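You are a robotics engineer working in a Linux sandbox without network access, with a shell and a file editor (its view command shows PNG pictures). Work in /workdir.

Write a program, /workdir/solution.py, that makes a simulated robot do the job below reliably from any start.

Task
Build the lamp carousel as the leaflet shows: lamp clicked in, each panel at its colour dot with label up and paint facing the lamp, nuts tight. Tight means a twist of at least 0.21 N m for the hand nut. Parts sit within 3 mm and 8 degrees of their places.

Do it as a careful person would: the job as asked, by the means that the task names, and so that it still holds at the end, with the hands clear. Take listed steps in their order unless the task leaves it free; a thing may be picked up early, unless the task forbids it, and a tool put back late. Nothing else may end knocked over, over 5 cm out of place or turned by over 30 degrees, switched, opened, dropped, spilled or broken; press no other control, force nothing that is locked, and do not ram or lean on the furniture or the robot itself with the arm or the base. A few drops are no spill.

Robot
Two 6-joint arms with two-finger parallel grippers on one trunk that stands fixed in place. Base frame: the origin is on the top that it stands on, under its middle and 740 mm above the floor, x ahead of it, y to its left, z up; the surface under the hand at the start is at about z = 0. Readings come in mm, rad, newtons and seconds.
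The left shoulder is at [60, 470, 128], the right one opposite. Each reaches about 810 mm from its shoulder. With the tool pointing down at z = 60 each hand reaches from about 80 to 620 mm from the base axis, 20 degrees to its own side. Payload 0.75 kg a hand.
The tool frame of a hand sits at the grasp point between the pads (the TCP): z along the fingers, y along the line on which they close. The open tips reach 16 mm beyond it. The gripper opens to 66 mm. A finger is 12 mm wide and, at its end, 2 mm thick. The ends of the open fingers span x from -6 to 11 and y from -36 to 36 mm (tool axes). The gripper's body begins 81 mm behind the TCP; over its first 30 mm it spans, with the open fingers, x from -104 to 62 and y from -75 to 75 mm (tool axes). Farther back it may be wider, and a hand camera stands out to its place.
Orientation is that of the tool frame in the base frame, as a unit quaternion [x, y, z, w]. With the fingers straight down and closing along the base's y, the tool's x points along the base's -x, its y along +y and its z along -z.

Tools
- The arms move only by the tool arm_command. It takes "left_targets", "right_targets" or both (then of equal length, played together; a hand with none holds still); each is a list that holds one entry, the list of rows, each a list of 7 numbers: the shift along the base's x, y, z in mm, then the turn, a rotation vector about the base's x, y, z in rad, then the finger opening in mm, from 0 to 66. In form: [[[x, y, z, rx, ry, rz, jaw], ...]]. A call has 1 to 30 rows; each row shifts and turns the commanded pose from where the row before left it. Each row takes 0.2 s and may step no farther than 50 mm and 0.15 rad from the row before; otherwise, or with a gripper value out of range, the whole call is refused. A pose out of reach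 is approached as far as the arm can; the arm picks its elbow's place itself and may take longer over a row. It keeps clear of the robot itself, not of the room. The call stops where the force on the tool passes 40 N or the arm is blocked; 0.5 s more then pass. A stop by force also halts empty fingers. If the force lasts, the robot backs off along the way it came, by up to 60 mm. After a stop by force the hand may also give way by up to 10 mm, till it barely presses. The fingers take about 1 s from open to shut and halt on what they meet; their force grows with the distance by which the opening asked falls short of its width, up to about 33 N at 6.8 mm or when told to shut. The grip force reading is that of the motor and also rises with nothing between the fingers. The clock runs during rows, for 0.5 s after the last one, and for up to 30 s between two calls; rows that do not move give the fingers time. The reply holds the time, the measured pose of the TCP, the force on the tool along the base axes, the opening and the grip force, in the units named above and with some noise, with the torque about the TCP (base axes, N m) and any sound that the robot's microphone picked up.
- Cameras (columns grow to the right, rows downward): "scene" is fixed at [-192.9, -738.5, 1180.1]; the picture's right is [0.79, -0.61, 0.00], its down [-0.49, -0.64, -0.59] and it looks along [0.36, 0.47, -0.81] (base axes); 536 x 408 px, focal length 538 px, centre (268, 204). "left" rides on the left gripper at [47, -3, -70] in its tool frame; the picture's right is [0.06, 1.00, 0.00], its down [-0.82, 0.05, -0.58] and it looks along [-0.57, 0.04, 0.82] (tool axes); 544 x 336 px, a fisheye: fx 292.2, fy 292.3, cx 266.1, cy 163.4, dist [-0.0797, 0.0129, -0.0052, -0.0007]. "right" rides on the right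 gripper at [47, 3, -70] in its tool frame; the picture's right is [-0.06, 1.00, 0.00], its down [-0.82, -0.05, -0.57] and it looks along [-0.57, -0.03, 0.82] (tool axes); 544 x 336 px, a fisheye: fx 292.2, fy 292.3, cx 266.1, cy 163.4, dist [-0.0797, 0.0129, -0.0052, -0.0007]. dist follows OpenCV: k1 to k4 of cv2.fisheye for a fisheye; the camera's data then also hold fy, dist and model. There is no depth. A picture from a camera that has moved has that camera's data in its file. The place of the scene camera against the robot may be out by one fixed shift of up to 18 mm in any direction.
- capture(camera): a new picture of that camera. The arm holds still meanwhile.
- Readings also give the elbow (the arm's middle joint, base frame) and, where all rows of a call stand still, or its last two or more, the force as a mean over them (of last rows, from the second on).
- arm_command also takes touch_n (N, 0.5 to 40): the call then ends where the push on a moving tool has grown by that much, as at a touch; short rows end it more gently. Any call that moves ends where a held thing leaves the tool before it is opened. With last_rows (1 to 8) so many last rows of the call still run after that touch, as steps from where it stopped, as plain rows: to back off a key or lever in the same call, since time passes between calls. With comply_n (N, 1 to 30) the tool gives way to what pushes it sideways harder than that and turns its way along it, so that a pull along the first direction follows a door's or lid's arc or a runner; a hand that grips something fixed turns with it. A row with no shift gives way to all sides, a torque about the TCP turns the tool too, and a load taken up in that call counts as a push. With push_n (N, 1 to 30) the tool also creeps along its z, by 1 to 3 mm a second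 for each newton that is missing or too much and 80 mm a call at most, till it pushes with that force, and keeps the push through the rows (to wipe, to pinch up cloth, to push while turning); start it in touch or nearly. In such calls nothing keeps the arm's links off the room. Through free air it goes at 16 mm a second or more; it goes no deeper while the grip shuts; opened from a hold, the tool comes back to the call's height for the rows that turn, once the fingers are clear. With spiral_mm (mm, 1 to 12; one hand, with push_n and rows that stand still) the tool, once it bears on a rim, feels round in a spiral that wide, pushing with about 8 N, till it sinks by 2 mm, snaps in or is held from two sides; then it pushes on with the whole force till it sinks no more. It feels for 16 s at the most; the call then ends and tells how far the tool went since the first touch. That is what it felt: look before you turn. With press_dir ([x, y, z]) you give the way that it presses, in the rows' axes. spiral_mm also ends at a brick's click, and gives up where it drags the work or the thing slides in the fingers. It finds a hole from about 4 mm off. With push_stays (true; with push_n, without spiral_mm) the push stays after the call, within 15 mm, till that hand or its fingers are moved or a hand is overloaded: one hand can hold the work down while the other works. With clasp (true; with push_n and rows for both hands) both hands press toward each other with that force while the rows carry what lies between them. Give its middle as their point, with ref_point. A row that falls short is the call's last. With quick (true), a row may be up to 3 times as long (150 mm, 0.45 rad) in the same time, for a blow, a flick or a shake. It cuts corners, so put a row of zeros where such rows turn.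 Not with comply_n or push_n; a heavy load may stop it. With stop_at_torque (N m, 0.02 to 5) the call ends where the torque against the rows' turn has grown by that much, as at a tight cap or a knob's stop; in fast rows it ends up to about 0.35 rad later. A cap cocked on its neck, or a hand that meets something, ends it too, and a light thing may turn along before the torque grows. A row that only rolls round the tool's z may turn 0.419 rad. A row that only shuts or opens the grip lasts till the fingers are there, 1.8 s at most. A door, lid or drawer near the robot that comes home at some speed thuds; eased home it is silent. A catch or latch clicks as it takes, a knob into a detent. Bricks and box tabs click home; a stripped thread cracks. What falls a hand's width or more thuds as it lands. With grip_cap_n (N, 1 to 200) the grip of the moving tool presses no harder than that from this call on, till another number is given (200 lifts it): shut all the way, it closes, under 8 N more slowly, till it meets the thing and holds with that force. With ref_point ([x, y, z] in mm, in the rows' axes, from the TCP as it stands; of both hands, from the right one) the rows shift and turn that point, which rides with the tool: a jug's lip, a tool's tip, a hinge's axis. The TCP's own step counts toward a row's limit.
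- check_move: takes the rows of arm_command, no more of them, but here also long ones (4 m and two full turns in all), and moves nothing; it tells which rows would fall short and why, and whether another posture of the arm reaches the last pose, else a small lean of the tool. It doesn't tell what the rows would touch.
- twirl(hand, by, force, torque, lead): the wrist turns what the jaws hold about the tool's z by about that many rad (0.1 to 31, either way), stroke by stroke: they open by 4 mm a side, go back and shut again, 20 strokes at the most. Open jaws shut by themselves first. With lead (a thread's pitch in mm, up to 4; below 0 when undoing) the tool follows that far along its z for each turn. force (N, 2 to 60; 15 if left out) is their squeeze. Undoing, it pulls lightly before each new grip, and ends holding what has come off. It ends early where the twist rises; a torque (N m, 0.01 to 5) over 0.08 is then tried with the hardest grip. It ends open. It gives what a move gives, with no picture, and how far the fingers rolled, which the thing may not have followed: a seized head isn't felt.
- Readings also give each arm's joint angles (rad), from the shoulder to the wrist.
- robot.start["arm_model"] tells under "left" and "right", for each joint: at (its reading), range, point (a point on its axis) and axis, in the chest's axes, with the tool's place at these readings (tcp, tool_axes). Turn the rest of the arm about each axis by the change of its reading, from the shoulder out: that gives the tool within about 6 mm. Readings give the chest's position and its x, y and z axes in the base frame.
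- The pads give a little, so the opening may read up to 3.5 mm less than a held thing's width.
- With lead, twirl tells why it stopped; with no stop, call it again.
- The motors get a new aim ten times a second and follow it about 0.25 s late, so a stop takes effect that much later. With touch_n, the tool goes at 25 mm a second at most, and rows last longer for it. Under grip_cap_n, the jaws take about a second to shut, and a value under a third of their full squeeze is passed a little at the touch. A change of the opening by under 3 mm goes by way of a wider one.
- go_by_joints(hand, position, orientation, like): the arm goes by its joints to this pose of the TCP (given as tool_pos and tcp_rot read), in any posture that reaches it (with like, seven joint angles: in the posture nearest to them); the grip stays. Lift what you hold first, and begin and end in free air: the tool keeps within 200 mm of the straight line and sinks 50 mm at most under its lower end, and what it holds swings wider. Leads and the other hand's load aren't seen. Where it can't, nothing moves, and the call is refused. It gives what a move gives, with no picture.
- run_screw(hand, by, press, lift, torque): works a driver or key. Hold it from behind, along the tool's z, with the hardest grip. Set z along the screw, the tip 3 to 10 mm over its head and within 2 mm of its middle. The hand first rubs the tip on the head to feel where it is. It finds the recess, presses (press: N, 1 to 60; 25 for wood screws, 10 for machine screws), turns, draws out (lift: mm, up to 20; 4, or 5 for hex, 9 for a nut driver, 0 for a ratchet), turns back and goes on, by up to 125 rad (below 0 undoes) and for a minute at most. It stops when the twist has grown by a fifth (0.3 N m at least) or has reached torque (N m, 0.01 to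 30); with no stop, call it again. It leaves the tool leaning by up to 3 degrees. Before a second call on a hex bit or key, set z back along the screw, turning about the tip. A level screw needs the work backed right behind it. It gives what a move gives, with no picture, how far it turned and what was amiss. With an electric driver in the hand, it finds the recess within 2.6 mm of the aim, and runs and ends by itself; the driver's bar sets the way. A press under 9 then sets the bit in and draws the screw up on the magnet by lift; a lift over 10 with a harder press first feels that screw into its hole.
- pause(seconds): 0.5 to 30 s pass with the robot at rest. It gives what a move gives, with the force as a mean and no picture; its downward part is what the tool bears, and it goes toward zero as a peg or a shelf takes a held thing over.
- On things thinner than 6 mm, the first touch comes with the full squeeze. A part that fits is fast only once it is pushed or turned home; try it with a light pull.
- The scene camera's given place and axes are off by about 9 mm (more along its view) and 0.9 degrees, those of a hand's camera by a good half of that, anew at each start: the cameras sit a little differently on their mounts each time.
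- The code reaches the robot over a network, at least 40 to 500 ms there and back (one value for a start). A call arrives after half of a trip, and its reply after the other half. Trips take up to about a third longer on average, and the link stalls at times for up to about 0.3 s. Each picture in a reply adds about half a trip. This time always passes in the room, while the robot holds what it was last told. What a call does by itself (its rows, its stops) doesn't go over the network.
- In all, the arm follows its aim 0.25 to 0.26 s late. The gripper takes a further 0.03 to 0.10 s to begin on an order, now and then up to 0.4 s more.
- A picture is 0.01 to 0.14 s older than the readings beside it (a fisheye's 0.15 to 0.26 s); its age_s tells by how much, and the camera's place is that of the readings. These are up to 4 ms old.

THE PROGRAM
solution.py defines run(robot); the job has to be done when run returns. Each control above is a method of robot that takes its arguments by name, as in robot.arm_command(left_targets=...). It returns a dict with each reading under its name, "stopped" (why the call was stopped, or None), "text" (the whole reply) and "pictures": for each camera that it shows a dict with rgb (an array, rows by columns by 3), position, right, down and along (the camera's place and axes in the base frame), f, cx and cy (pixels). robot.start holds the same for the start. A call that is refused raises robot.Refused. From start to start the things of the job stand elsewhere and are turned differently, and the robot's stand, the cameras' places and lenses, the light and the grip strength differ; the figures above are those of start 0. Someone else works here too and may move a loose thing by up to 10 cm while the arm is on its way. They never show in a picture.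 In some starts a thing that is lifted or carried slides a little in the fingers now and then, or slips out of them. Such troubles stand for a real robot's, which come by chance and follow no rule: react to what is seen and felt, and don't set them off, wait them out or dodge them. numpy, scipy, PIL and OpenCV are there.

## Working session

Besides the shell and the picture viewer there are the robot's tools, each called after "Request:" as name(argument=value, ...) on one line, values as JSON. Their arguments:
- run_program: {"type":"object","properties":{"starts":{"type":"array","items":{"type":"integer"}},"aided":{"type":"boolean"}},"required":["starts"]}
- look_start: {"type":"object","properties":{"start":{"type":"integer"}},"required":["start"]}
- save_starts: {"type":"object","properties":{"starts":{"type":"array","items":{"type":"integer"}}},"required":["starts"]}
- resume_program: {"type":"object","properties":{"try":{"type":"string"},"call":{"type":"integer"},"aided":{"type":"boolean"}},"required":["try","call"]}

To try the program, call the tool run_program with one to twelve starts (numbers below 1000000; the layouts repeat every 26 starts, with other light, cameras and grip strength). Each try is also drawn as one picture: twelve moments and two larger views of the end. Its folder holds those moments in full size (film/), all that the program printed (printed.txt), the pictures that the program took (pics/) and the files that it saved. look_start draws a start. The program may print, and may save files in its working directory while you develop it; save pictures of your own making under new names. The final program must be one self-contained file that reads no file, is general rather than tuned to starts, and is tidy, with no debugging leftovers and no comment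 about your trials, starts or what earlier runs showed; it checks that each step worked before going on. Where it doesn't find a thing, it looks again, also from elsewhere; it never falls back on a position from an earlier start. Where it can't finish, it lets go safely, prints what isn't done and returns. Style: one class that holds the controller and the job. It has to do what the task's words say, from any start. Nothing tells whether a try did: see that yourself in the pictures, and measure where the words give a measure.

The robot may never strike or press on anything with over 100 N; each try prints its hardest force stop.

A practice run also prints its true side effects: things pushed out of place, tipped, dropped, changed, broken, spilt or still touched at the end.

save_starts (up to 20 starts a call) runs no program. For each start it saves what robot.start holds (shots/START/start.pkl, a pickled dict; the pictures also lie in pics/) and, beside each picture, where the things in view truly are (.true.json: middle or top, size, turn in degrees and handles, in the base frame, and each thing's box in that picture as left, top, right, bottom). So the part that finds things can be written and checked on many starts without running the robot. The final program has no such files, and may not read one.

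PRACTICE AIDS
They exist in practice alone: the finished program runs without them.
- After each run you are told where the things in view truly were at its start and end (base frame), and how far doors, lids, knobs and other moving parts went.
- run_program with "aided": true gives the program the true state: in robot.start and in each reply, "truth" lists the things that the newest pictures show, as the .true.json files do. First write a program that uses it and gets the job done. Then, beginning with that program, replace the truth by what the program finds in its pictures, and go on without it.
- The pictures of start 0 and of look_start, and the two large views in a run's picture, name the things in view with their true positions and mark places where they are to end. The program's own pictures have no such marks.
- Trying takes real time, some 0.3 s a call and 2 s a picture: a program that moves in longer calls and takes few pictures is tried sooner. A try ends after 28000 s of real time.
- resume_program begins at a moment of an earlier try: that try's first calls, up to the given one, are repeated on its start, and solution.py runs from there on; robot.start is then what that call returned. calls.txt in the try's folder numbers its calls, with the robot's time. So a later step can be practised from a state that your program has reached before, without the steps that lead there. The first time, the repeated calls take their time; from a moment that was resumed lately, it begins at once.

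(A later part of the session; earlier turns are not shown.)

```bash
cd /workdir; cat src/a_*.py src/b_*.py
```

```text
"""Builds the lamp carousel with both arms, guided by the two hand cameras.

Every thing, each hand and each camera has a pose in one tree, and one Kalman filter holds the errors of all of them
together with the errors of the arms. Pictures correct the filter by matching the edges of known shapes. Lengths are
in mm, angles in rad, and a pose is a 4 x 4 matrix.
"""
from contextlib import suppress
from functools import lru_cache
from itertools import product
from types import SimpleNamespace as Record

import cv2
import numpy as np
from scipy.optimize import linear_sum_assignment
from scipy.spatial.transform import Rotation

X, Y, Z = np.eye(3)
DEG = np.pi / 180


# ---------------------------------------------------------------- poses

def pose(rotation=np.eye(3), place=(0, 0, 0)):
    rotation, place = np.asarray(rotation), np.asarray(place)
    out = np.zeros(np.broadcast_shapes(rotation.shape[:-2], place.shape[:-1]) + (4, 4))
    out[..., :3, :3], out[..., :3, 3], out[..., 3, 3] = rotation, place, 1
    return out


def shift(*place):
    return pose(place=np.stack(np.broadcast_arrays(*place), -1))


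def spin(axis, angle):
    out = np.zeros(np.shape(angle) + (4, 4)) + np.eye(4)
    i, j = (axis + 1) % 3, (axis + 2) % 3
    out[..., i, i] = out[..., j, j] = np.cos(angle)
    out[..., j, i], out[..., i, j] = np.sin(angle), -np.sin(angle)
    return out


def inverse(frame):
    back = np.swapaxes(frame[..., :3, :3], -1, -2)
    return pose(back, -(back @ frame[..., :3, 3:])[..., 0])


def apply(frame, points):
    return np.asarray(points) @ np.swapaxes(frame[..., :3, :3], -1, -2) + (
        frame[..., None, :3, 3] if np.ndim(points) > 1 else frame[..., :3, 3])


def from_twist(twist):
    return pose(Rotation.from_rotvec(twist[3:]).as_matrix(), twist[:3])


def to_twist(frame):
    return np.r_[frame[:3, 3], Rotation.from_matrix(frame[:3, :3]).as_rotvec()]


def adjoint(frame):
    """Carries a twist from the axes of a frame to those of its parent."""
    turn = frame[:3, :3]
    return np.block([[turn, np.cross(frame[:3, 3], turn.T).T], [np.zeros((3, 3)), turn]])


def spread(*sigmas):
    return np.diag(np.square(sigmas))


def length(vectors):
    return np.sqrt(np.einsum("...i,...i", vectors, vectors))


def unit(vectors):
    return vectors / np.maximum(length(vectors), 1e-9)[..., None]


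def heading(vector):
    return np.arctan2(vector[..., 1], vector[..., 0])


def wrapped(angle, period=2 * np.pi):
    return (angle + period / 2) % period - period / 2


def tilt(frame):
    return np.arccos(np.clip(frame[2, 2], -1, 1))


def pointing(yaw, lean):
    """A tool that points down, leaning out towards yaw, with its camera on the side that it leans from."""
    return spin(2, yaw) @ spin(1, np.pi - lean)


# ---------------------------------------------------------------- the arms

SHOULDER = {"left": np.array([60, 470, 128.]), "right": np.array([60, -470, 128.])}
UPPER_ARM, FOREARM, WRIST_TO_TOOL = np.array([59.55, 0, 300]), np.array([0, 0, 300.]), 199.7
JOINT_AXES = (2, 1, 1, 2, 1, 2)
JOINT_LOW = np.array([-2.9, -1.75, 0.3, -2.95, 0.3, -2.95])
JOINT_HIGH = np.array([2.9, 1.17, 2.95, 2.95, 2.13, 2.95])
# The errors of an arm: its stand, joint zeros, two links, and a rest that changes with the posture.
STAND, ZEROS, LINK2, LINK3, DRIFT = slice(0, 6), slice(6, 12), slice(12, 15), slice(15, 18), slice(18, 24)
ARM_SIGMA = np.repeat([3.2, 0.004, 0.005, 0.031, 2.0, 1.0, 0.7, 0.003], 3)
MOUNT_SIGMA = (3, 3, 5.5, 0.006, 0.006, 0.006)
MASSES = {3: 0.88, 4: 0.96, 7: 0.5}
SOFTNESS = np.array([0, 24, 24, 84, 54, 0]) * 1e-6
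FRICTION = np.array([4.9, 4.0, 4.4, 0.9, 1.2, 4.8]) * 1e-3
LOAD_FRICTION = np.array([0, 11, 7.6, 32, 11, 0]) * 1e-6


def chain(side, joints, errors=np.zeros(24)):
    """The frames of an arm: its stand, its six joints and its tool."""
    angles = joints + errors[ZEROS]
    links = {2: UPPER_ARM + errors[LINK2], 3: FOREARM + errors[LINK3]}
    frames = [pose(place=SHOULDER[side]) @ from_twist(errors[STAND])]
    for k, axis in enumerate(JOINT_AXES):
        joint = spin(axis, angles[..., k])
        joint[..., :3, 3] = links.get(k, 0)
        frames.append(frames[-1] @ joint)
    return frames + [frames[-1] @ (shift(0, 0, WRIST_TO_TOOL) @ from_twist(errors[DRIFT]))]


def joint_twists(frames):
    return np.array([np.r_[np.cross(f[:3, 3], f[:3, a]), f[:3, a]] for f, a in zip(frames[1:], JOINT_AXES)]).T


def solve_joints(side, tool):
    """The joint angles for a tool pose, and how much farther the arm could stretch."""
    wrist = tool[..., :3, 3] - WRIST_TO_TOOL * tool[..., :3, 2] - SHOULDER[side]
    upper, fore, knee = length(UPPER_ARM), length(FOREARM), np.arctan2(UPPER_ARM[0], UPPER_ARM[2])
    span, swing = length(wrist), heading(wrist)
    bend = np.arccos(np.clip((span ** 2 - upper ** 2 - fore ** 2) / (2 * upper * fore), -1, 1))
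    lift = np.arctan2(length(wrist[..., :2]), wrist[..., 2]) - np.arctan2(fore * np.sin(bend), upper + fore * np.cos(bend))
    rest = spin(1, -lift - bend) @ spin(2, -swing) @ tool
    joints = (swing, lift - knee, bend + knee, heading(rest[..., :3, 2]), np.arccos(np.clip(rest[..., 2, 2], -1, 1)),
              np.arctan2(rest[..., 2, 1], -rest[..., 2, 0]))
    return np.stack(joints, -1), upper + fore - span


def within_reach(side, tool):
    """A tool pose, drawn back to the shoulder if the arm would have to stretch fully for it."""
    outward = unit(tool[:3, 3] - WRIST_TO_TOOL * tool[:3, 2] - SHOULDER[side])
    return pose(place=outward * min(0, solve_joints(side, tool)[1] - 2)) @ tool


def trailing(side, joints):
    """How far the command has to lead each joint against the arm's weight, and by how much more against its friction."""
    frames, load = chain(side, joints), np.zeros(np.shape(joints))
    for k, axis in enumerate(JOINT_AXES):
        for link, mass in MASSES.items():
            lever = frames[link][..., :3, 3] - frames[k + 1][..., :3, 3]
            load[..., k] += (link > k + 1) * mass * (np.cross(lever, Z) * frames[k + 1][..., :3, axis]).sum(-1)
    return SOFTNESS * load, FRICTION + LOAD_FRICTION * abs(load)


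# ---------------------------------------------------------------- solids

def box(x, y, z):
    """A box between the given limits along each axis."""
    limits = np.array([x, y, z], float)
    return Record(frame=pose(place=limits.mean(1)), half=abs(np.diff(limits)[:, 0]) / 2, round=False)


def drum(radius, bottom, top):
    return Record(frame=shift(0, 0, (bottom + top) / 2), half=np.array([radius, radius, (top - bottom) / 2]), round=True)


def placed(frame, solids):
    return [Record(frame=frame @ solid.frame, half=solid.half, round=solid.round) for solid in solids]


def copies(frames, solid):
    return [placed(frame, [solid])[0] for frame in frames]


def distance_to(solid, points):
    near = abs((points - solid.frame[:3, 3]) @ solid.frame[:3, :3])
    if solid.round:
        near[:, 0], near[:, 1] = np.hypot(near[:, 0], near[:, 1]), -1e3
    near -= solid.half
    return length(np.maximum(near, 0)) + np.minimum(near.max(1), 0)


def clearance(centres, radii, solids, enough=30):
    """For each set of balls, the least gap to the solids and to the table."""
    points = centres.reshape(-1, 3)
    reach = np.broadcast_to(radii, centres.shape[:-1]).ravel()
    gaps = np.minimum(points[:, 2] - reach, enough)
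    low, high = (points - (reach + enough)[:, None]).T.copy(), (points + (reach + enough)[:, None]).T.copy()
    for solid in solids:
        middle, size = solid.frame[:3, 3], abs(solid.frame[:3, :3]) @ solid.half
        near = np.flatnonzero(low[2] < middle[2] + size[2])
        for k in (1, 0):
            near = near[(low[k, near] < middle[k] + size[k]) & (high[k, near] > middle[k] - size[k])]
        gaps[near] = np.minimum(gaps[near], distance_to(solid, points[near]) - reach[near])
    return gaps.reshape(centres.shape[:-1]).min(-1)


def hidden(eye, points, solids, grow=0.0):
    """Which of the points lie behind a solid, seen from the eye."""
    out, sight = np.zeros(len(points), bool), (points - eye).T
    end = 1 - (0.8 + 2 * max(grow, 0)) / length(sight.T)
    for solid in solids:
        start, rays = (eye - solid.frame[:3, 3]) @ solid.frame[:3, :3], solid.frame[:3, :3].T @ sight + 1e-9
        half = solid.half + grow
        middle, depth = -start[:, None] / rays, abs(half[:, None] / rays)
        enter, leave = (middle - depth).max(0), (middle + depth).min(0)
        if solid.round:
            a, b = rays[0] ** 2 + rays[1] ** 2, start[:2] @ rays[:2]
            root = np.sqrt(np.maximum(b * b - a * (start[:2] @ start[:2] - half[0] ** 2), 0))
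            enter, leave = np.maximum(enter, (-b - root) / a), np.minimum(leave, (-b + root) / a)
        out |= (enter < leave) & (leave > 0) & (enter < end)
    return out


def balls(solids, largest=18):
    """Rows of x, y, z and radius that fill the solids."""
    out = []
    for solid in solids:
        radius = min(solid.half.min(), solid.half[0] if solid.round and solid.half[0] < solid.half[2] else largest)
        room = solid.half - radius
        steps = [np.linspace(-r, r, 1 + int(np.ceil(2 * r / max(radius, 9)))) for r in room]
        points = np.array(list(product(*steps)))
        if solid.round:
            points[:, :2] *= np.minimum(1, room[0] / np.maximum(length(points[:, :2]), 1e-9))[:, None]
        out.append(np.c_[apply(solid.frame, points), np.full(len(points), radius)])
    return np.vstack(out)


def hand_solids(opening):
    """The body of a gripper, in its tool frame."""
    wide = opening / 2 + 45
    return [box((-36, 34), (-wide, wide), (-84, -43)), box((-35, 35), (-80, 80), (-113, -79)),
            box((30, 66), (-22, 22), (-100, -60)), box((-117, -30), (-40, 40), (-157, -80)), drum(42, -245, -105)]


def finger_solids(opening):
    return [box((-2 - 0.37 * up, 8 + 0.25 * up), (side * opening / 2, side * (opening / 2 + 2 + 0.44 * up)), (16 - up, 31 - up))
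            for side in (-1, 1) for up in (15, 30, 45, 60)]


def finger_balls(opening):
    """Points on the outside of the two wedge-shaped fingers."""
    out = []
    for side, up in product((-1, 1), (0, 5, 10, 16, 23, 31, 40, 50)):
        xs = np.linspace(-2 - 0.37 * up, 8 + 0.25 * up, 3 + up // 14)
        ys = np.linspace(0.1 * up, 2 + 0.44 * up, 2 + up // 20)
        out += [(x, side * (opening / 2 + y), 16 - up, 0) for x, y in product(xs, ys)]
    return np.array(out)


# ---------------------------------------------------------------- pictures

# A cue is a mix of red, green and blue that is higher on a thing than beside it. An edge names two, and either may show.
CUES = {"light": lambda r, g, b: (r + g + b) / 3, "dark": lambda r, g, b: -(r + g + b) / 3, "warm": lambda r, g, b: 0.7 * (r - b),
        "blue": lambda r, g, b: b - (r + g) / 2, "red": lambda r, g, b: 0.7 * (r - g), "not mat": lambda r, g, b: r - 2 * g + b,
        "glassy": lambda r, g, b: -6 * np.hypot(r - g + 25, b - g - 22), "vivid": lambda *rgb: np.ptp(rgb, 0),
        "dull": lambda *rgb: -np.ptp(rgb, 0)}
EITHER = ("light", "dark")
# A tint is a colour against the mat's, in logarithms: lightness, red against green, blue against green.
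MAT, GREY = np.array([136., 168., 146.]), np.array([0.18, 0.11])
TINTS = {"mat": ((-0.5, 0.15), (-0.05, 0.06), (-0.04, 0.03)), "black": ((-3, -0.45), (0.08, 0.25), (0.02, 0.18)),
         "white": ((-0.05, 1), (0.14, 0.3), (0, 0.16)), "glassy": ((-0.35, -0.08), (-0.08, 0.06), (0.07, 0.16)),
         "amber": ((-0.9, -0.2), (0.15, 0.6), (-0.9, -0.22)), "blue": ((-1.1, -0.35), (-0.4, -0.1), (0.45, 0.8)),
         "red": ((-0.6, 0), (0.8, 1.5), (0, 0.25))}
HUES = {"yellow": -78, "blue": 117, "orange": -44, "green": -147, "purple": 60, "red": -4}


def edge_points(points, along, outward, cue):
    """Rows of a point, the way of its edge, the way off the thing, and two cues."""
    cues = [list(CUES).index(name) for name in ((cue, cue) if isinstance(cue, str) else cue)]
    return np.hstack([np.broadcast_to(part, (len(points), np.shape(part)[-1])) for part in (points, along, outward, cues)])


def line(start, end, outward, cue, count, trim=0.06):
    start, way = np.array(start, float), np.subtract(end, start)
    return edge_points(start + np.linspace(trim, 1 - trim, count)[:, None] * way, unit(way), np.array(outward), cue)


def rim(radius, height, cue, count, centre=(0, 0)):
    """A level circle with the thing inside it, or with a negative radius the edge of a hole."""
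    outward = spin(2, np.arange(count) * 2 * np.pi / count)[:, :3, 0]
    return edge_points(np.r_[centre, height] + radius * outward, np.cross(Z, outward), outward, cue)


def facing(edges, eye):
    """Which of the edges have their outward side turned to the eye."""
    return ((eye - edges[:, :3]) * edges[:, 6:9]).sum(1) > 0


def flanks(eye, radius, bottom, top, cue, count):
    """The two sides of an upright cylinder's outline."""
    if length(eye[:2]) < 1.05 * radius:
        return np.zeros((0, 11))
    turn = np.arccos(radius / length(eye[:2]))
    ways = [spin(2, heading(eye) + side * turn)[:3, 0] for side in (-1, 1)]
    return np.vstack([line(radius * way + bottom * Z, radius * way + top * Z, way, cue, count) for way in ways])


def end_arc(eye, radius, height, up, cue, count):
    """The part of a cylinder's top (up = 1) or bottom (up = -1) rim that belongs to its outline."""
    edges = rim(radius, height, cue, count)
    edges = edges[facing(edges, eye) != (up * (eye[2] - height) > 0)]
    edges[:, 6:9] += up * Z
    return edges


def drum_outline(eye, radius, bottom, top, cue, around, along):
    return np.vstack([flanks(eye, radius, bottom, top, cue, along), end_arc(eye, radius, top, 1, cue, around),
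                      end_arc(eye, radius, bottom, -1, cue, around)])


def box_outline(eye, solid, cue, spacing, creases=False):
    local, axes, out = apply(inverse(solid.frame), eye), np.eye(3), []
    for k, a, b in product(range(3), (-1, 1), (-1, 1)):
        i, j = (k + 1) % 3, (k + 2) % 3
        if 0 < int(a * local[i] > solid.half[i]) + (b * local[j] > solid.half[j]) < 2 + creases:
            outward, along = a * axes[i] + b * axes[j], axes[k] * solid.half[k]
            middle, count = outward * solid.half, int(2 * solid.half[k] / spacing) + 2
            out.append(line(middle - along, middle + along, outward, cue, count, 0.6 / count))
    return moved(solid.frame, np.vstack(out + [np.zeros((0, 11))]))


def moved(frame, edges):
    turn = frame[:3, :3].T
    return np.hstack([apply(frame, edges[:, :3]), edges[:, 3:6] @ turn, edges[:, 6:9] @ turn, edges[:, 9:]])


def project(lens, points):
    """Pixels of points that are given in a fisheye camera's frame."""
    aside = np.maximum(np.hypot(points[..., 0], points[..., 1]), 1e-9)
    angle = np.arctan2(aside, points[..., 2])
    scale = angle * np.polyval([*lens["dist"][::-1], 1], np.minimum(angle, 1.3) ** 2) / aside
    return points[..., :2] * scale[..., None] * (lens["f"], lens["fy"]) + (lens["cx"], lens["cy"])


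def mat_colour(rgb, otherwise):
    red, green, blue = rgb.transpose(2, 0, 1).astype(float)
    mat = rgb[(green > 1.12 * red) & (green < 1.45 * red) & (green > 1.02 * blue) & (green < 1.35 * blue) & (green > 80)]
    return np.median(mat, 0) if len(mat) > 4000 else otherwise


def tints_of(rgb):
    red, green, blue = (np.log((rgb[..., k] / float(MAT[k]) + 0.08) / 1.08) for k in range(3))
    return np.array([(red + green + blue) / 3, red - green, blue - green])


def likeness(tints, name):
    return np.exp(-sum(((tint - np.clip(tint, *limits)) / soft) ** 2 for tint, limits, soft in zip(tints, TINTS[name], (0.1, 0.04, 0.03))))


def develop(picture, mat):
    """A picture, balanced on the mat's colour, and the part of it that is of use."""
    rgb = cv2.GaussianBlur((picture["rgb"] * MAT / mat).astype(np.float32), (0, 0), 0.6)
    rows, columns = np.indices(rgb.shape[:2])
    free = np.hypot(columns - picture["cx"], rows - picture["cy"]) < 278
    free[:3] = free[-3:] = free[:, :3] = free[:, -3:] = False
    return Record(lens=picture, rgb=rgb, free=free)


def sample(image, pixels):
    return cv2.remap(image, pixels.astype(np.float32), None, cv2.INTER_LINEAR, borderMode=cv2.BORDER_REPLICATE)


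def gradient(plane, blur):
    soft = cv2.GaussianBlur(plane, (0, 0), blur) * (blur / 50)
    return np.dstack([cv2.Sobel(soft, -1, 1, 0), cv2.Sobel(soft, -1, 0, 1)]).view(np.complex64)[..., 0]


def in_view(shot, pixels):
    column, row = (np.clip(pixels[..., k] + 0.5, 0, size - 1).astype(int) for k, size in enumerate(shot.free.shape[::-1]))
    return shot.free[row, column]


def edge_geometry(shot, edges, frame):
    """The pixels of edge points, their outward normals there, and how the pixels move with a twist of the thing."""
    points = apply(frame, edges[:, :3])
    pixels = project(shot.lens, points)
    slope = np.stack([(project(shot.lens, points + 0.05 * axis) - pixels) / 0.05 for axis in frame[:3, :3].T], -1)
    along = unit((slope @ edges[:, 3:6, None])[..., 0])
    normals = along[:, ::-1] * (1, -1)
    normals *= np.where(((slope @ edges[:, 6:9, None])[..., 0] * normals).sum(1) < 0, -1, 1)[:, None]
    return pixels, normals, np.concatenate([slope, np.cross(edges[:, None, :3], slope)], 2)


def edge_offsets(shot, edges, pixels, normals, reach):
    """How far along its normal the best edge lies from each point, and how strong it is."""
    steps = np.arange(-reach - 1, reach + 1.1, 0.5)
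    spots = pixels[:, None] + steps[:, None] * normals[:, None]
    colours = sum(sample(shot.rgb, spots + aside * normals[:, None, ::-1] * (1, -1)) for aside in (-1, 0, 1)) / 3
    profiles, each = np.array([cue(*cv2.split(colours)) for cue in CUES.values()]), np.arange(len(edges))
    profiles = profiles[edges[:, 9:].T.astype(int), each]
    fall, steps = (profiles[..., :-2] - profiles[..., 2:]).max(0), steps[1:-1]
    peaks = (fall[:, 1:-1] >= fall[:, 2:]) & (fall[:, 1:-1] > fall[:, :-2])
    worth = peaks * np.sqrt(np.maximum(fall[:, 1:-1], 0)) * np.exp(-0.5 * (steps[1:-1] / reach) ** 2)
    best = worth.argmax(1) + 1
    before, peak, after = (fall[each, best + k] for k in (-1, 0, 1))
    offsets = steps[best] + np.clip(0.25 * (before - after) / np.minimum(before - 2 * peak + after, -1e-6), -0.5, 0.5)
    return offsets, np.clip((peak - 2.5) / 5, 0, 1) * (worth.max(1) > 0)


def rough_matches(shot, edges, frame, prior, rng):
    """A few likely twists of a thing, found by trying many that the prior allows."""
    edges = edges[np.unique(np.linspace(0, len(edges) - 1, 130).astype(int))]
    pixels, normals, slope = edge_geometry(shot, edges, frame)
    root = np.linalg.cholesky(prior)
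    slope = (slope @ root).reshape(-1, 6)
    metric = slope.T @ slope / len(edges)
    scatter = np.sqrt(np.trace(metric))
    if scatter < 1:
        return [np.zeros(6)]
    height, width = shot.free.shape
    used, cues = np.unique(edges[:, 9:].T.astype(int), return_inverse=True)
    planes = [list(CUES.values())[cue](*cv2.split(shot.rgb)) for cue in used]
    gradients = {blur: np.array([gradient(plane, blur) for plane in planes]) for blur in (2.2, 1.0)}
    inward = -(normals[:, 0] - 1j * normals[:, 1]).astype(np.complex64)
    tries = rng.normal(size=(int(np.clip(25 * scatter ** 2, 400, 5000)), 6)) * 1.3
    stages = ((2.2, 3.0), (2.2, 2.0), (2.2, 1.2), (1.0, 0.8), (1.0, 0.5), (1.0, 0))
    for blur, step in stages[0 if scatter > 4 else 2:]:
        column, row = (np.clip(pixels[:, k] + 0.5 + tries @ slope[k::2].T, 0, size - 1).astype(int) for k, size in enumerate((width, height)))
        answer = np.maximum(*[(gradients[blur][cue, row, column] * inward).real for cue in cues.reshape(2, -1)])
        score = 60 * (answer / (1 + abs(answer)) * shot.free[row, column]).mean(1) - 0.5 * (tries ** 2).sum(1)
        tries, kept = tries[np.argsort(-score)], []
        while len(tries) and len(kept) < (12 if step > 1 else 4):
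            kept.append(tries[0])
            apart = tries - tries[0]
            tries = tries[(apart @ metric * apart).sum(1) > max(step, 1.3) ** 2]
        if step:
            jitter = np.linalg.cholesky(np.linalg.inv(metric / step ** 2 + 3 * np.eye(6)))
            tries = np.vstack([kept, np.repeat(kept, 600 // len(kept), 0) + rng.normal(size=(600 // len(kept) * len(kept), 6)) @ jitter.T * 0.7])
    return [root @ twist for twist in kept[:3]]


def edge_news(slope, normals, weight, offsets):
    """What offsets of edge points tell about a twist. Blur and light shift whole outlines, which is allowed for."""
    angle = heading(normals)
    bias = np.c_[1.5 + 0 * angle, 0.25 * np.stack([wave(k * angle) for wave in (np.cos, np.sin) for k in (1, 2)], 1)]
    both = np.c_[(normals[:, None] @ slope)[:, 0], offsets, bias]
    sums = both.T @ (both * weight[:, None]) * min(1, 6 / np.sqrt(len(both))) / 0.35 ** 2
    taken = np.linalg.solve(sums[7:, 7:] + np.eye(5), sums[7:, :7])
    sums = sums[:7, :7] - sums[:7, 7:] @ taken
    return sums[:6, :6], sums[:6, 6], both[:, :7] - bias @ taken


def fine_match(shot, edges, frame, prior, twist, reaches):
    """The twist that lays the edges best on the picture, what the picture says about it, and the share that fits."""
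    belief = np.linalg.inv(prior)
    for reach in reaches:
        pixels, normals, slope = edge_geometry(shot, edges, frame @ from_twist(twist))
        offsets, strength = edge_offsets(shot, edges, pixels, normals, reach)
        strength, miss = strength * in_view(shot, pixels), offsets
        for _ in range(3):
            news, pull, rest = edge_news(slope, normals, strength / (1 + (miss / (0.4 * reach)) ** 2) ** 2, offsets)
            step = np.linalg.solve(news + belief, pull - belief @ twist)
            miss = rest @ np.r_[-step, 1]
        twist = twist + step
    fits, surprise = strength * np.exp(-(miss / 1.1) ** 4), twist @ belief @ twist
    return Record(twist=twist, news=news, fits=fits, share=fits.mean(), surprise=surprise, score=60 * fits.mean() - 0.5 * surprise)
```

```bash
cd /workdir; cat src/c_*.py
```

```text
# ---------------------------------------------------------------- the parts
# A part's frame lies at the middle of its underside. The base's x points to the yellow dot, a panel's x out of its back.

PLATE, HUB_TOP, SOCKET_TOP, HOLDER_TOP, ROD_TOP, ROD_CIRCLE = 16.0, 24.0, 30.0, 32.0, 153.0, 93.0
SLOTS = {colour: spin(2, k * 60 * DEG) @ shift(78, 0, PLATE) for k, colour in enumerate(HUES)}
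RODS = [spin(2, angle * DEG) @ shift(ROD_CIRCLE, 0, 0) for angle in (30, 150, 270)]
DOT = np.array([18., 0, 0])
ALL_TURNS = spin(2, np.arange(24) * 15 * DEG)
SHEET = spin(1, 30 * DEG)
HOLDER = box((-5.45, 5.45), (-28.9, 28.9), (0, HOLDER_TOP - PLATE))
RACK_SLOTS = [shift(x, y, 8) for x, y in product((-38, 38), (62, 0, -62))]
RACK_PEGS = [shift(0, y, 6) for y in (78, 26, -26, -78)]
SOLIDS = {
    "base": [drum(107, 0, PLATE), drum(20, PLATE, HUB_TOP), drum(11.75, PLATE, SOCKET_TOP),
             *copies(SLOTS.values(), HOLDER), *copies(RODS, drum(4, PLATE, ROD_TOP))],
    "leaflet": [box((0, 190), (-212, 212), (0, 3)), *placed(SHEET, [box((-6, 12), (-216, 216), (0, 305))])],
    "panel rack": [box((-57, 57), (-91, 91), (0, 8)), *copies(RACK_SLOTS, HOLDER)],
    "lamp rack": [box((-25, 25), (-102, 102), (0, 6)), *placed(RACK_PEGS[0], [drum(9, 0, 14)]), *copies(RACK_PEGS[1:], drum(4, 0, 30))],
    "ring stand": [box((-104, 104), (-8, 8), (0, 14)), box((-8, 8), (-104, 104), (0, 14))],
    "lamp": [drum(3, 0, 126), drum(7, 14, 110)],
    "narrow tube": [drum(15, 0, 114)],
    "wide tube": [drum(23.5, 0, 114)],
    "lid": [drum(20, 0, 7), drum(25, 7, 17)],
    "panel": [box((-1.5, 1.5), (-25, 25), (0, 120))],
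    "spacer": [drum(7, 0, 122)],
    "ring": copies(spin(2, np.arange(12) * 30 * DEG), box((66, 102), (-20, 20), (0, 6))),
    "nut": [drum(7.3, 0, 5), drum(13, 5, 16)],
}


def base_edges(eye):
    out = [rim(107, PLATE, "not mat", 72), rim(11.75, SOCKET_TOP, "light", 24), rim(-4.1, SOCKET_TOP - 1, "light", 12),
           end_arc(eye, 19.9, HUB_TOP, 1, "dark", 30)]
    for slot in SLOTS.values():
        local = apply(inverse(slot), eye)
        holder = box_outline(local, HOLDER, "dark", 5)
        edges = [holder[holder[:, 2] > 4], rim(8.25, 0, "vivid", 16, DOT[:2])]
        for side in (-1, 1):
            if -side * local[0] > -0.3 * local[2] and abs(local[0]) < 0.9 * local[2]:
                edges.append(line((side * 2.6, -22, 13.9), (side * 2.6, 22, 13.9), side * X, "dark", 8))
        out.append(moved(slot, np.vstack(edges)))
    return np.vstack(out)


def panel_rack_edges(eye):
    return box_outline(eye, SOLIDS["panel rack"][0], "dark", 5)


def lamp_rack_edges(eye):
    return box_outline(eye, SOLIDS["lamp rack"][0], "dark", 5)


def lamp_edges(eye):
    return np.vstack([flanks(eye, 2.9, 111, 124, "warm", 6), end_arc(eye, 2.3, 125.7, 1, "warm", 10),
                      flanks(eye, 3.8, 2, 13, "warm", 8), end_arc(eye, 2.8, 0, -1, "warm", 12),
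                      flanks(eye, 5.6, 28, 92, ("not mat", "light"), 20),
                      drum_outline(eye, 6.8, 93.5, 109.3, EITHER, 14, 5), drum_outline(eye, 6.8, 14.7, 26.5, EITHER, 14, 5)])


def narrow_tube_edges(eye):
    return drum_outline(eye, 14.7, 0, 114, "glassy", 40, 26)


def wide_tube_edges(eye):
    return drum_outline(eye, 23.5, 0, 114, "warm", 48, 26)


def lid_edges(eye):
    return np.vstack([drum_outline(eye, 24.8, 7.3, 16.8, ("light", "dull"), 60, 3), end_arc(eye, 4.4, 16, -1, "dark", 16)])


def panel_edges(eye):
    edges = box_outline(eye, SOLIDS["panel"][0], EITHER, 4, creases=True)
    if eye[0] > -0.2 * length(eye - 60 * Z):
        return edges
    corners, paint = np.array([(-1.5, -25, 0), (-1.5, 25, 0), (-1.5, 25, 100), (-1.5, -25, 100)]), ("vivid", "dark")
    return np.vstack([edges[edges[:, 2] > 102], *(line(corners[k - 1], corners[k], way, paint, count) for k, way, count in
                                                  zip(range(4), (-Y, -Z, Y, Z), (24, 12, 24, 12)))])


def spacer_edges(eye):
    return drum_outline(eye, 7, 0, 122, "blue", 24, 28)


def ring_edges(eye):
    inner = rim(-66, 6, "red", 60)
    inner[facing(inner, eye), 2] = 0
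    return np.vstack([drum_outline(eye, 104, 0, 6, "red", 90, 0), inner, *(rim(-5, 5, "red", 14, rod[:2, 3]) for rod in RODS)])


def nut_edges(eye):
    """The outline of the star-shaped knob, and of its collar when seen from the side."""
    star, out = spin(2, np.arange(16) * np.pi / 8)[:, :3, 0] * np.tile((14, 11.8), 8)[:, None], []
    for start, end in zip(star, np.roll(star, -1, 0)):
        up = -1 if (eye @ unit(start + end) > 13) == (eye[2] > 16) else 1
        level = (10.5 + 5.5 * up) * Z
        out.append(line(start + level, end + level, unit(np.cross(end - start, Z)) + 0.3 * up * Z, "dark", 3, 0.2))
    bearings, elevation = wrapped(heading(star - eye) - heading(-eye)), np.arctan2(eye[2] - 10, length(eye[:2]))
    if elevation < 75 * DEG:
        out += [line(tip + 5 * Z, tip + 16 * Z, unit(tip), "dark", 6, 0.15) for tip in star[[bearings.argmin(), bearings.argmax()]]]
    if elevation < 35 * DEG:
        out += [flanks(eye, 7.3, 0, 4, "dark", 3), end_arc(eye, 7.3, 0, -1, "dark", 20)]
    return np.vstack(out)


def finger_edges(opening):
    out = []
    for side in (-1, 1):
        back, front, far, side_low, side_high = np.array(
            [(-2, -0.08, 16), (7.8, -0.04, 16), (-20.6, 5.1, -35), (7.8, 1.9, 16), (18.9, 26.3, -40)]) * (1, side, 1) + side * opening / 2 * Y
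        out += [line(back, far, -X, "dark", 24), line(back, front, Z, "dark", 8, 0.2), line(side_low, side_high, (1, 0.3 * side, 0.3), "dark", 20)]
    return np.vstack(out)


EDGES = {"base": base_edges, "panel rack": panel_rack_edges, "lamp rack": lamp_rack_edges, "lamp": lamp_edges,
         "narrow tube": narrow_tube_edges, "wide tube": wide_tube_edges, "lid": lid_edges, "panel": panel_edges,
         "spacer": spacer_edges, "ring": ring_edges, "nut": nut_edges}


def circles(radii, heights, count=12):
    return np.vstack([rim(radius, height, "light", count)[:, :3] for radius, height in product(radii, heights)])


def lattice(xs, ys, zs):
    return np.array(list(product(xs, ys, zs)), float)


def fringe(x, y, z):
    """Points round a rectangle."""
    return np.vstack([lattice((-x, x), np.linspace(-y, y, 14), [z]), lattice(np.linspace(-x, x, int(14 * x / y)), (-y, y), [z])])


# By what a thing is first found: groups of points that show a tint, and the turns that have to be tried.
MARKS = {
    "base": ([("white", circles((35, 55, 100), [PLATE])), ("mat", circles([118], [0], 36)),
              ("black", np.vstack([apply(slot, lattice([0], (-22, -8, 8, 22), [12])) for slot in SLOTS.values()]))], (0, 60, 4)),
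    "leaflet": ([("white", apply(SHEET, np.vstack([lattice([0], np.linspace(-200, 200, 15), [12]), lattice([0], (-202, 202), range(30, 160, 20))]))),
                 ("mat", np.vstack([lattice([-10], np.linspace(-200, 200, 15), [0]), lattice(range(0, 70, 10), (-222, 222), [0])]))], (-40, 40, 2)),
    "panel rack": ([("black", fringe(51, 85, 8)), ("mat", fringe(67, 101, 0))], (0, 180, 3)),
    "lamp rack": ([("black", fringe(19, 96, 6)), ("mat", fringe(35, 112, 0)), ("blue", lattice([0], (-78, -26, 26, 78), (40, 70, 100)))], (0, 180, 3)),
    "ring": ([("red", circles((72, 98), [6], 18)), ("mat", circles([116], [0], 24))], (0, 1, 1)),
    "ring stand": ([(tint, np.vstack(apply(ALL_TURNS[::6], lattice((35, 45, 55), (-aside, aside), [12])))) for tint, aside in (("black", 5), ("mat", 16))], (0, 90, 3)),
    "narrow tube": ([("glassy", circles([9], (12, 40, 72, 104), 6)), ("mat", circles([24], [0]))], (0, 1, 1)),
    "wide tube": ([("amber", circles([16], (12, 40, 72, 104), 6)), ("mat", circles([33], [0]))], (0, 1, 1)),
    "lid": ([("white", circles((12, 20), [16])), ("mat", circles([36], [0]))], (0, 1, 1)),
    "nut": ([("black", circles([8], [12], 8)), ("mat", circles([23], [4]))], (0, 1, 1)),
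}
ROBOT_SOLIDS = [drum(55, 0, 60), drum(38, 0, 120), *placed(shift(0, 0, 100) @ spin(1, -18 * DEG), [drum(30, 0, 700)]),
                *(solid for place in SHOULDER.values() for solid in placed(shift(*place[:2], 0), [drum(112, 0, 22), drum(76, 0, 190)]))]


# ---------------------------------------------------------------- how the parts are held

PINCH, HOVER = np.array([2.0, 0, 10.0]), 45
SHIFTED = spread(5, 5, 0.02, 1e-4, 1e-4, 0.05)
LEANS = np.array([0, 8, 16, 24, 32, 40, 50, -10, -20, -30, -40]) * DEG


def grips(places, yaws=(0,), leans=LEANS):
    """Tool poses in a part's frame that pinch it at one of these places."""
    return np.array([place @ pointing(yaw, lean) @ pose(place=-PINCH) for place, yaw, lean in product(places, yaws, leans)])


def holding(width, gap, force, options, turns=ALL_TURNS):
    """How wide a part is in the fingers, the gap on each side before they shut, and the turns that leave it alike."""
    return Record(width=width, opening=min(66, width + 2 * gap), force=force, grips=options, turns=turns)


ACROSS = (90 * DEG, -90 * DEG)
HOLDS = {
    "lamp": holding(14, 10, 200, grips([shift(0, 0, 101)])),
    "narrow tube": holding(30, 10, 20, grips([shift(0, 0, 100)])),
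    "wide tube": holding(47, 10, 20, grips([shift(0, 0, 100)])),
    "lid": holding(50, 8, 20, grips([shift(0, 0, 12)])),
    "panel": holding(3, 10, 200, grips([shift(0, y, 108) for y in (0, -10, 10)], ACROSS), ALL_TURNS[:1]),
    "spacer": holding(14, 6, 200, grips([shift(0, 0, 112)])),
    "ring": holding(38, 10, 200, grips(ALL_TURNS @ shift(85, 0, 2), ACROSS, LEANS[[0, 2, 4, 8]]), ALL_TURNS[::8]),
    "nut": holding(26, 9, 200, grips([shift(-1, 0, 11)], leans=np.array([0, 4, 8, 12, 16, 24, 32]) * DEG)),
}
# A nut runs down its rod by this many rad. The wrist's axis meets the pads at SPINDLE, and the hand sweeps SWEEP round it.
THREAD_START, LEAD, RUN_DOWN, TIGHT = 151.6, 1.25 / (2 * np.pi), 38.0, 0.21
SPINDLE, SWEEP = np.array([1.0, 0, 10.0]), [drum(75, -84, -43), drum(124, -160, -79), drum(42, -245, -105)]


# Where a part that has caught on its opening is tried next.
FEELERS = np.array([(0, 0), (0, 0), (0, 0), (0.8, 0), (-0.8, 0), (0, 0), (0, 1), (0, -1), (0, 0), (1.5, 1), (-1.5, -1), (1.5, -1), (-1.5, 1)])


def seat_on(parent, local, *gates, lean=np.inf):
    """A place for a part: the heights at which it has to pass an opening on its way down, and how far the tool may lean."""
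    return Record(parent=parent, local=local, gates=gates, lean=lean)


# ---------------------------------------------------------------- the table

CELL = 4.0
TABLE = (250, -70), (370, 560)
ROOM_WALLS = [box((640, 1000), (-900, 900), (0, 200))]
UNSEEN_WALLS = ROOM_WALLS + [box((-150, 640), (-640, 430), (0, 156)), box((470, 640), (-340, 220), (0, 275))]
# Where a hand looks over the table from, round after round: x, y to its own side, turn towards the middle and lean.
OVERLOOKS = (((230, 430, 90, -10), (120, 300, 20, -5), (300, 180, 70, 0), (330, 260, 150, -10)),
             ((400, 400, 40, -5), (60, 230, 80, 0), (180, 130, 10, -5), (260, 420, -40, -10)),
             ((330, 330, 0, -15), (40, 260, 0, 10), (380, 260, 110, -15), (200, 250, 120, -10)))

STANDS_ALONE = ("narrow tube", "wide tube", "lid", "nut")
STEPS = ["lamp", "narrow tube", "wide tube", "lid", "blue panel", "yellow panel", "red panel", "orange panel", "green panel",
         "purple panel", *["spacer"] * 3, "ring", *["nut"] * 3]
```

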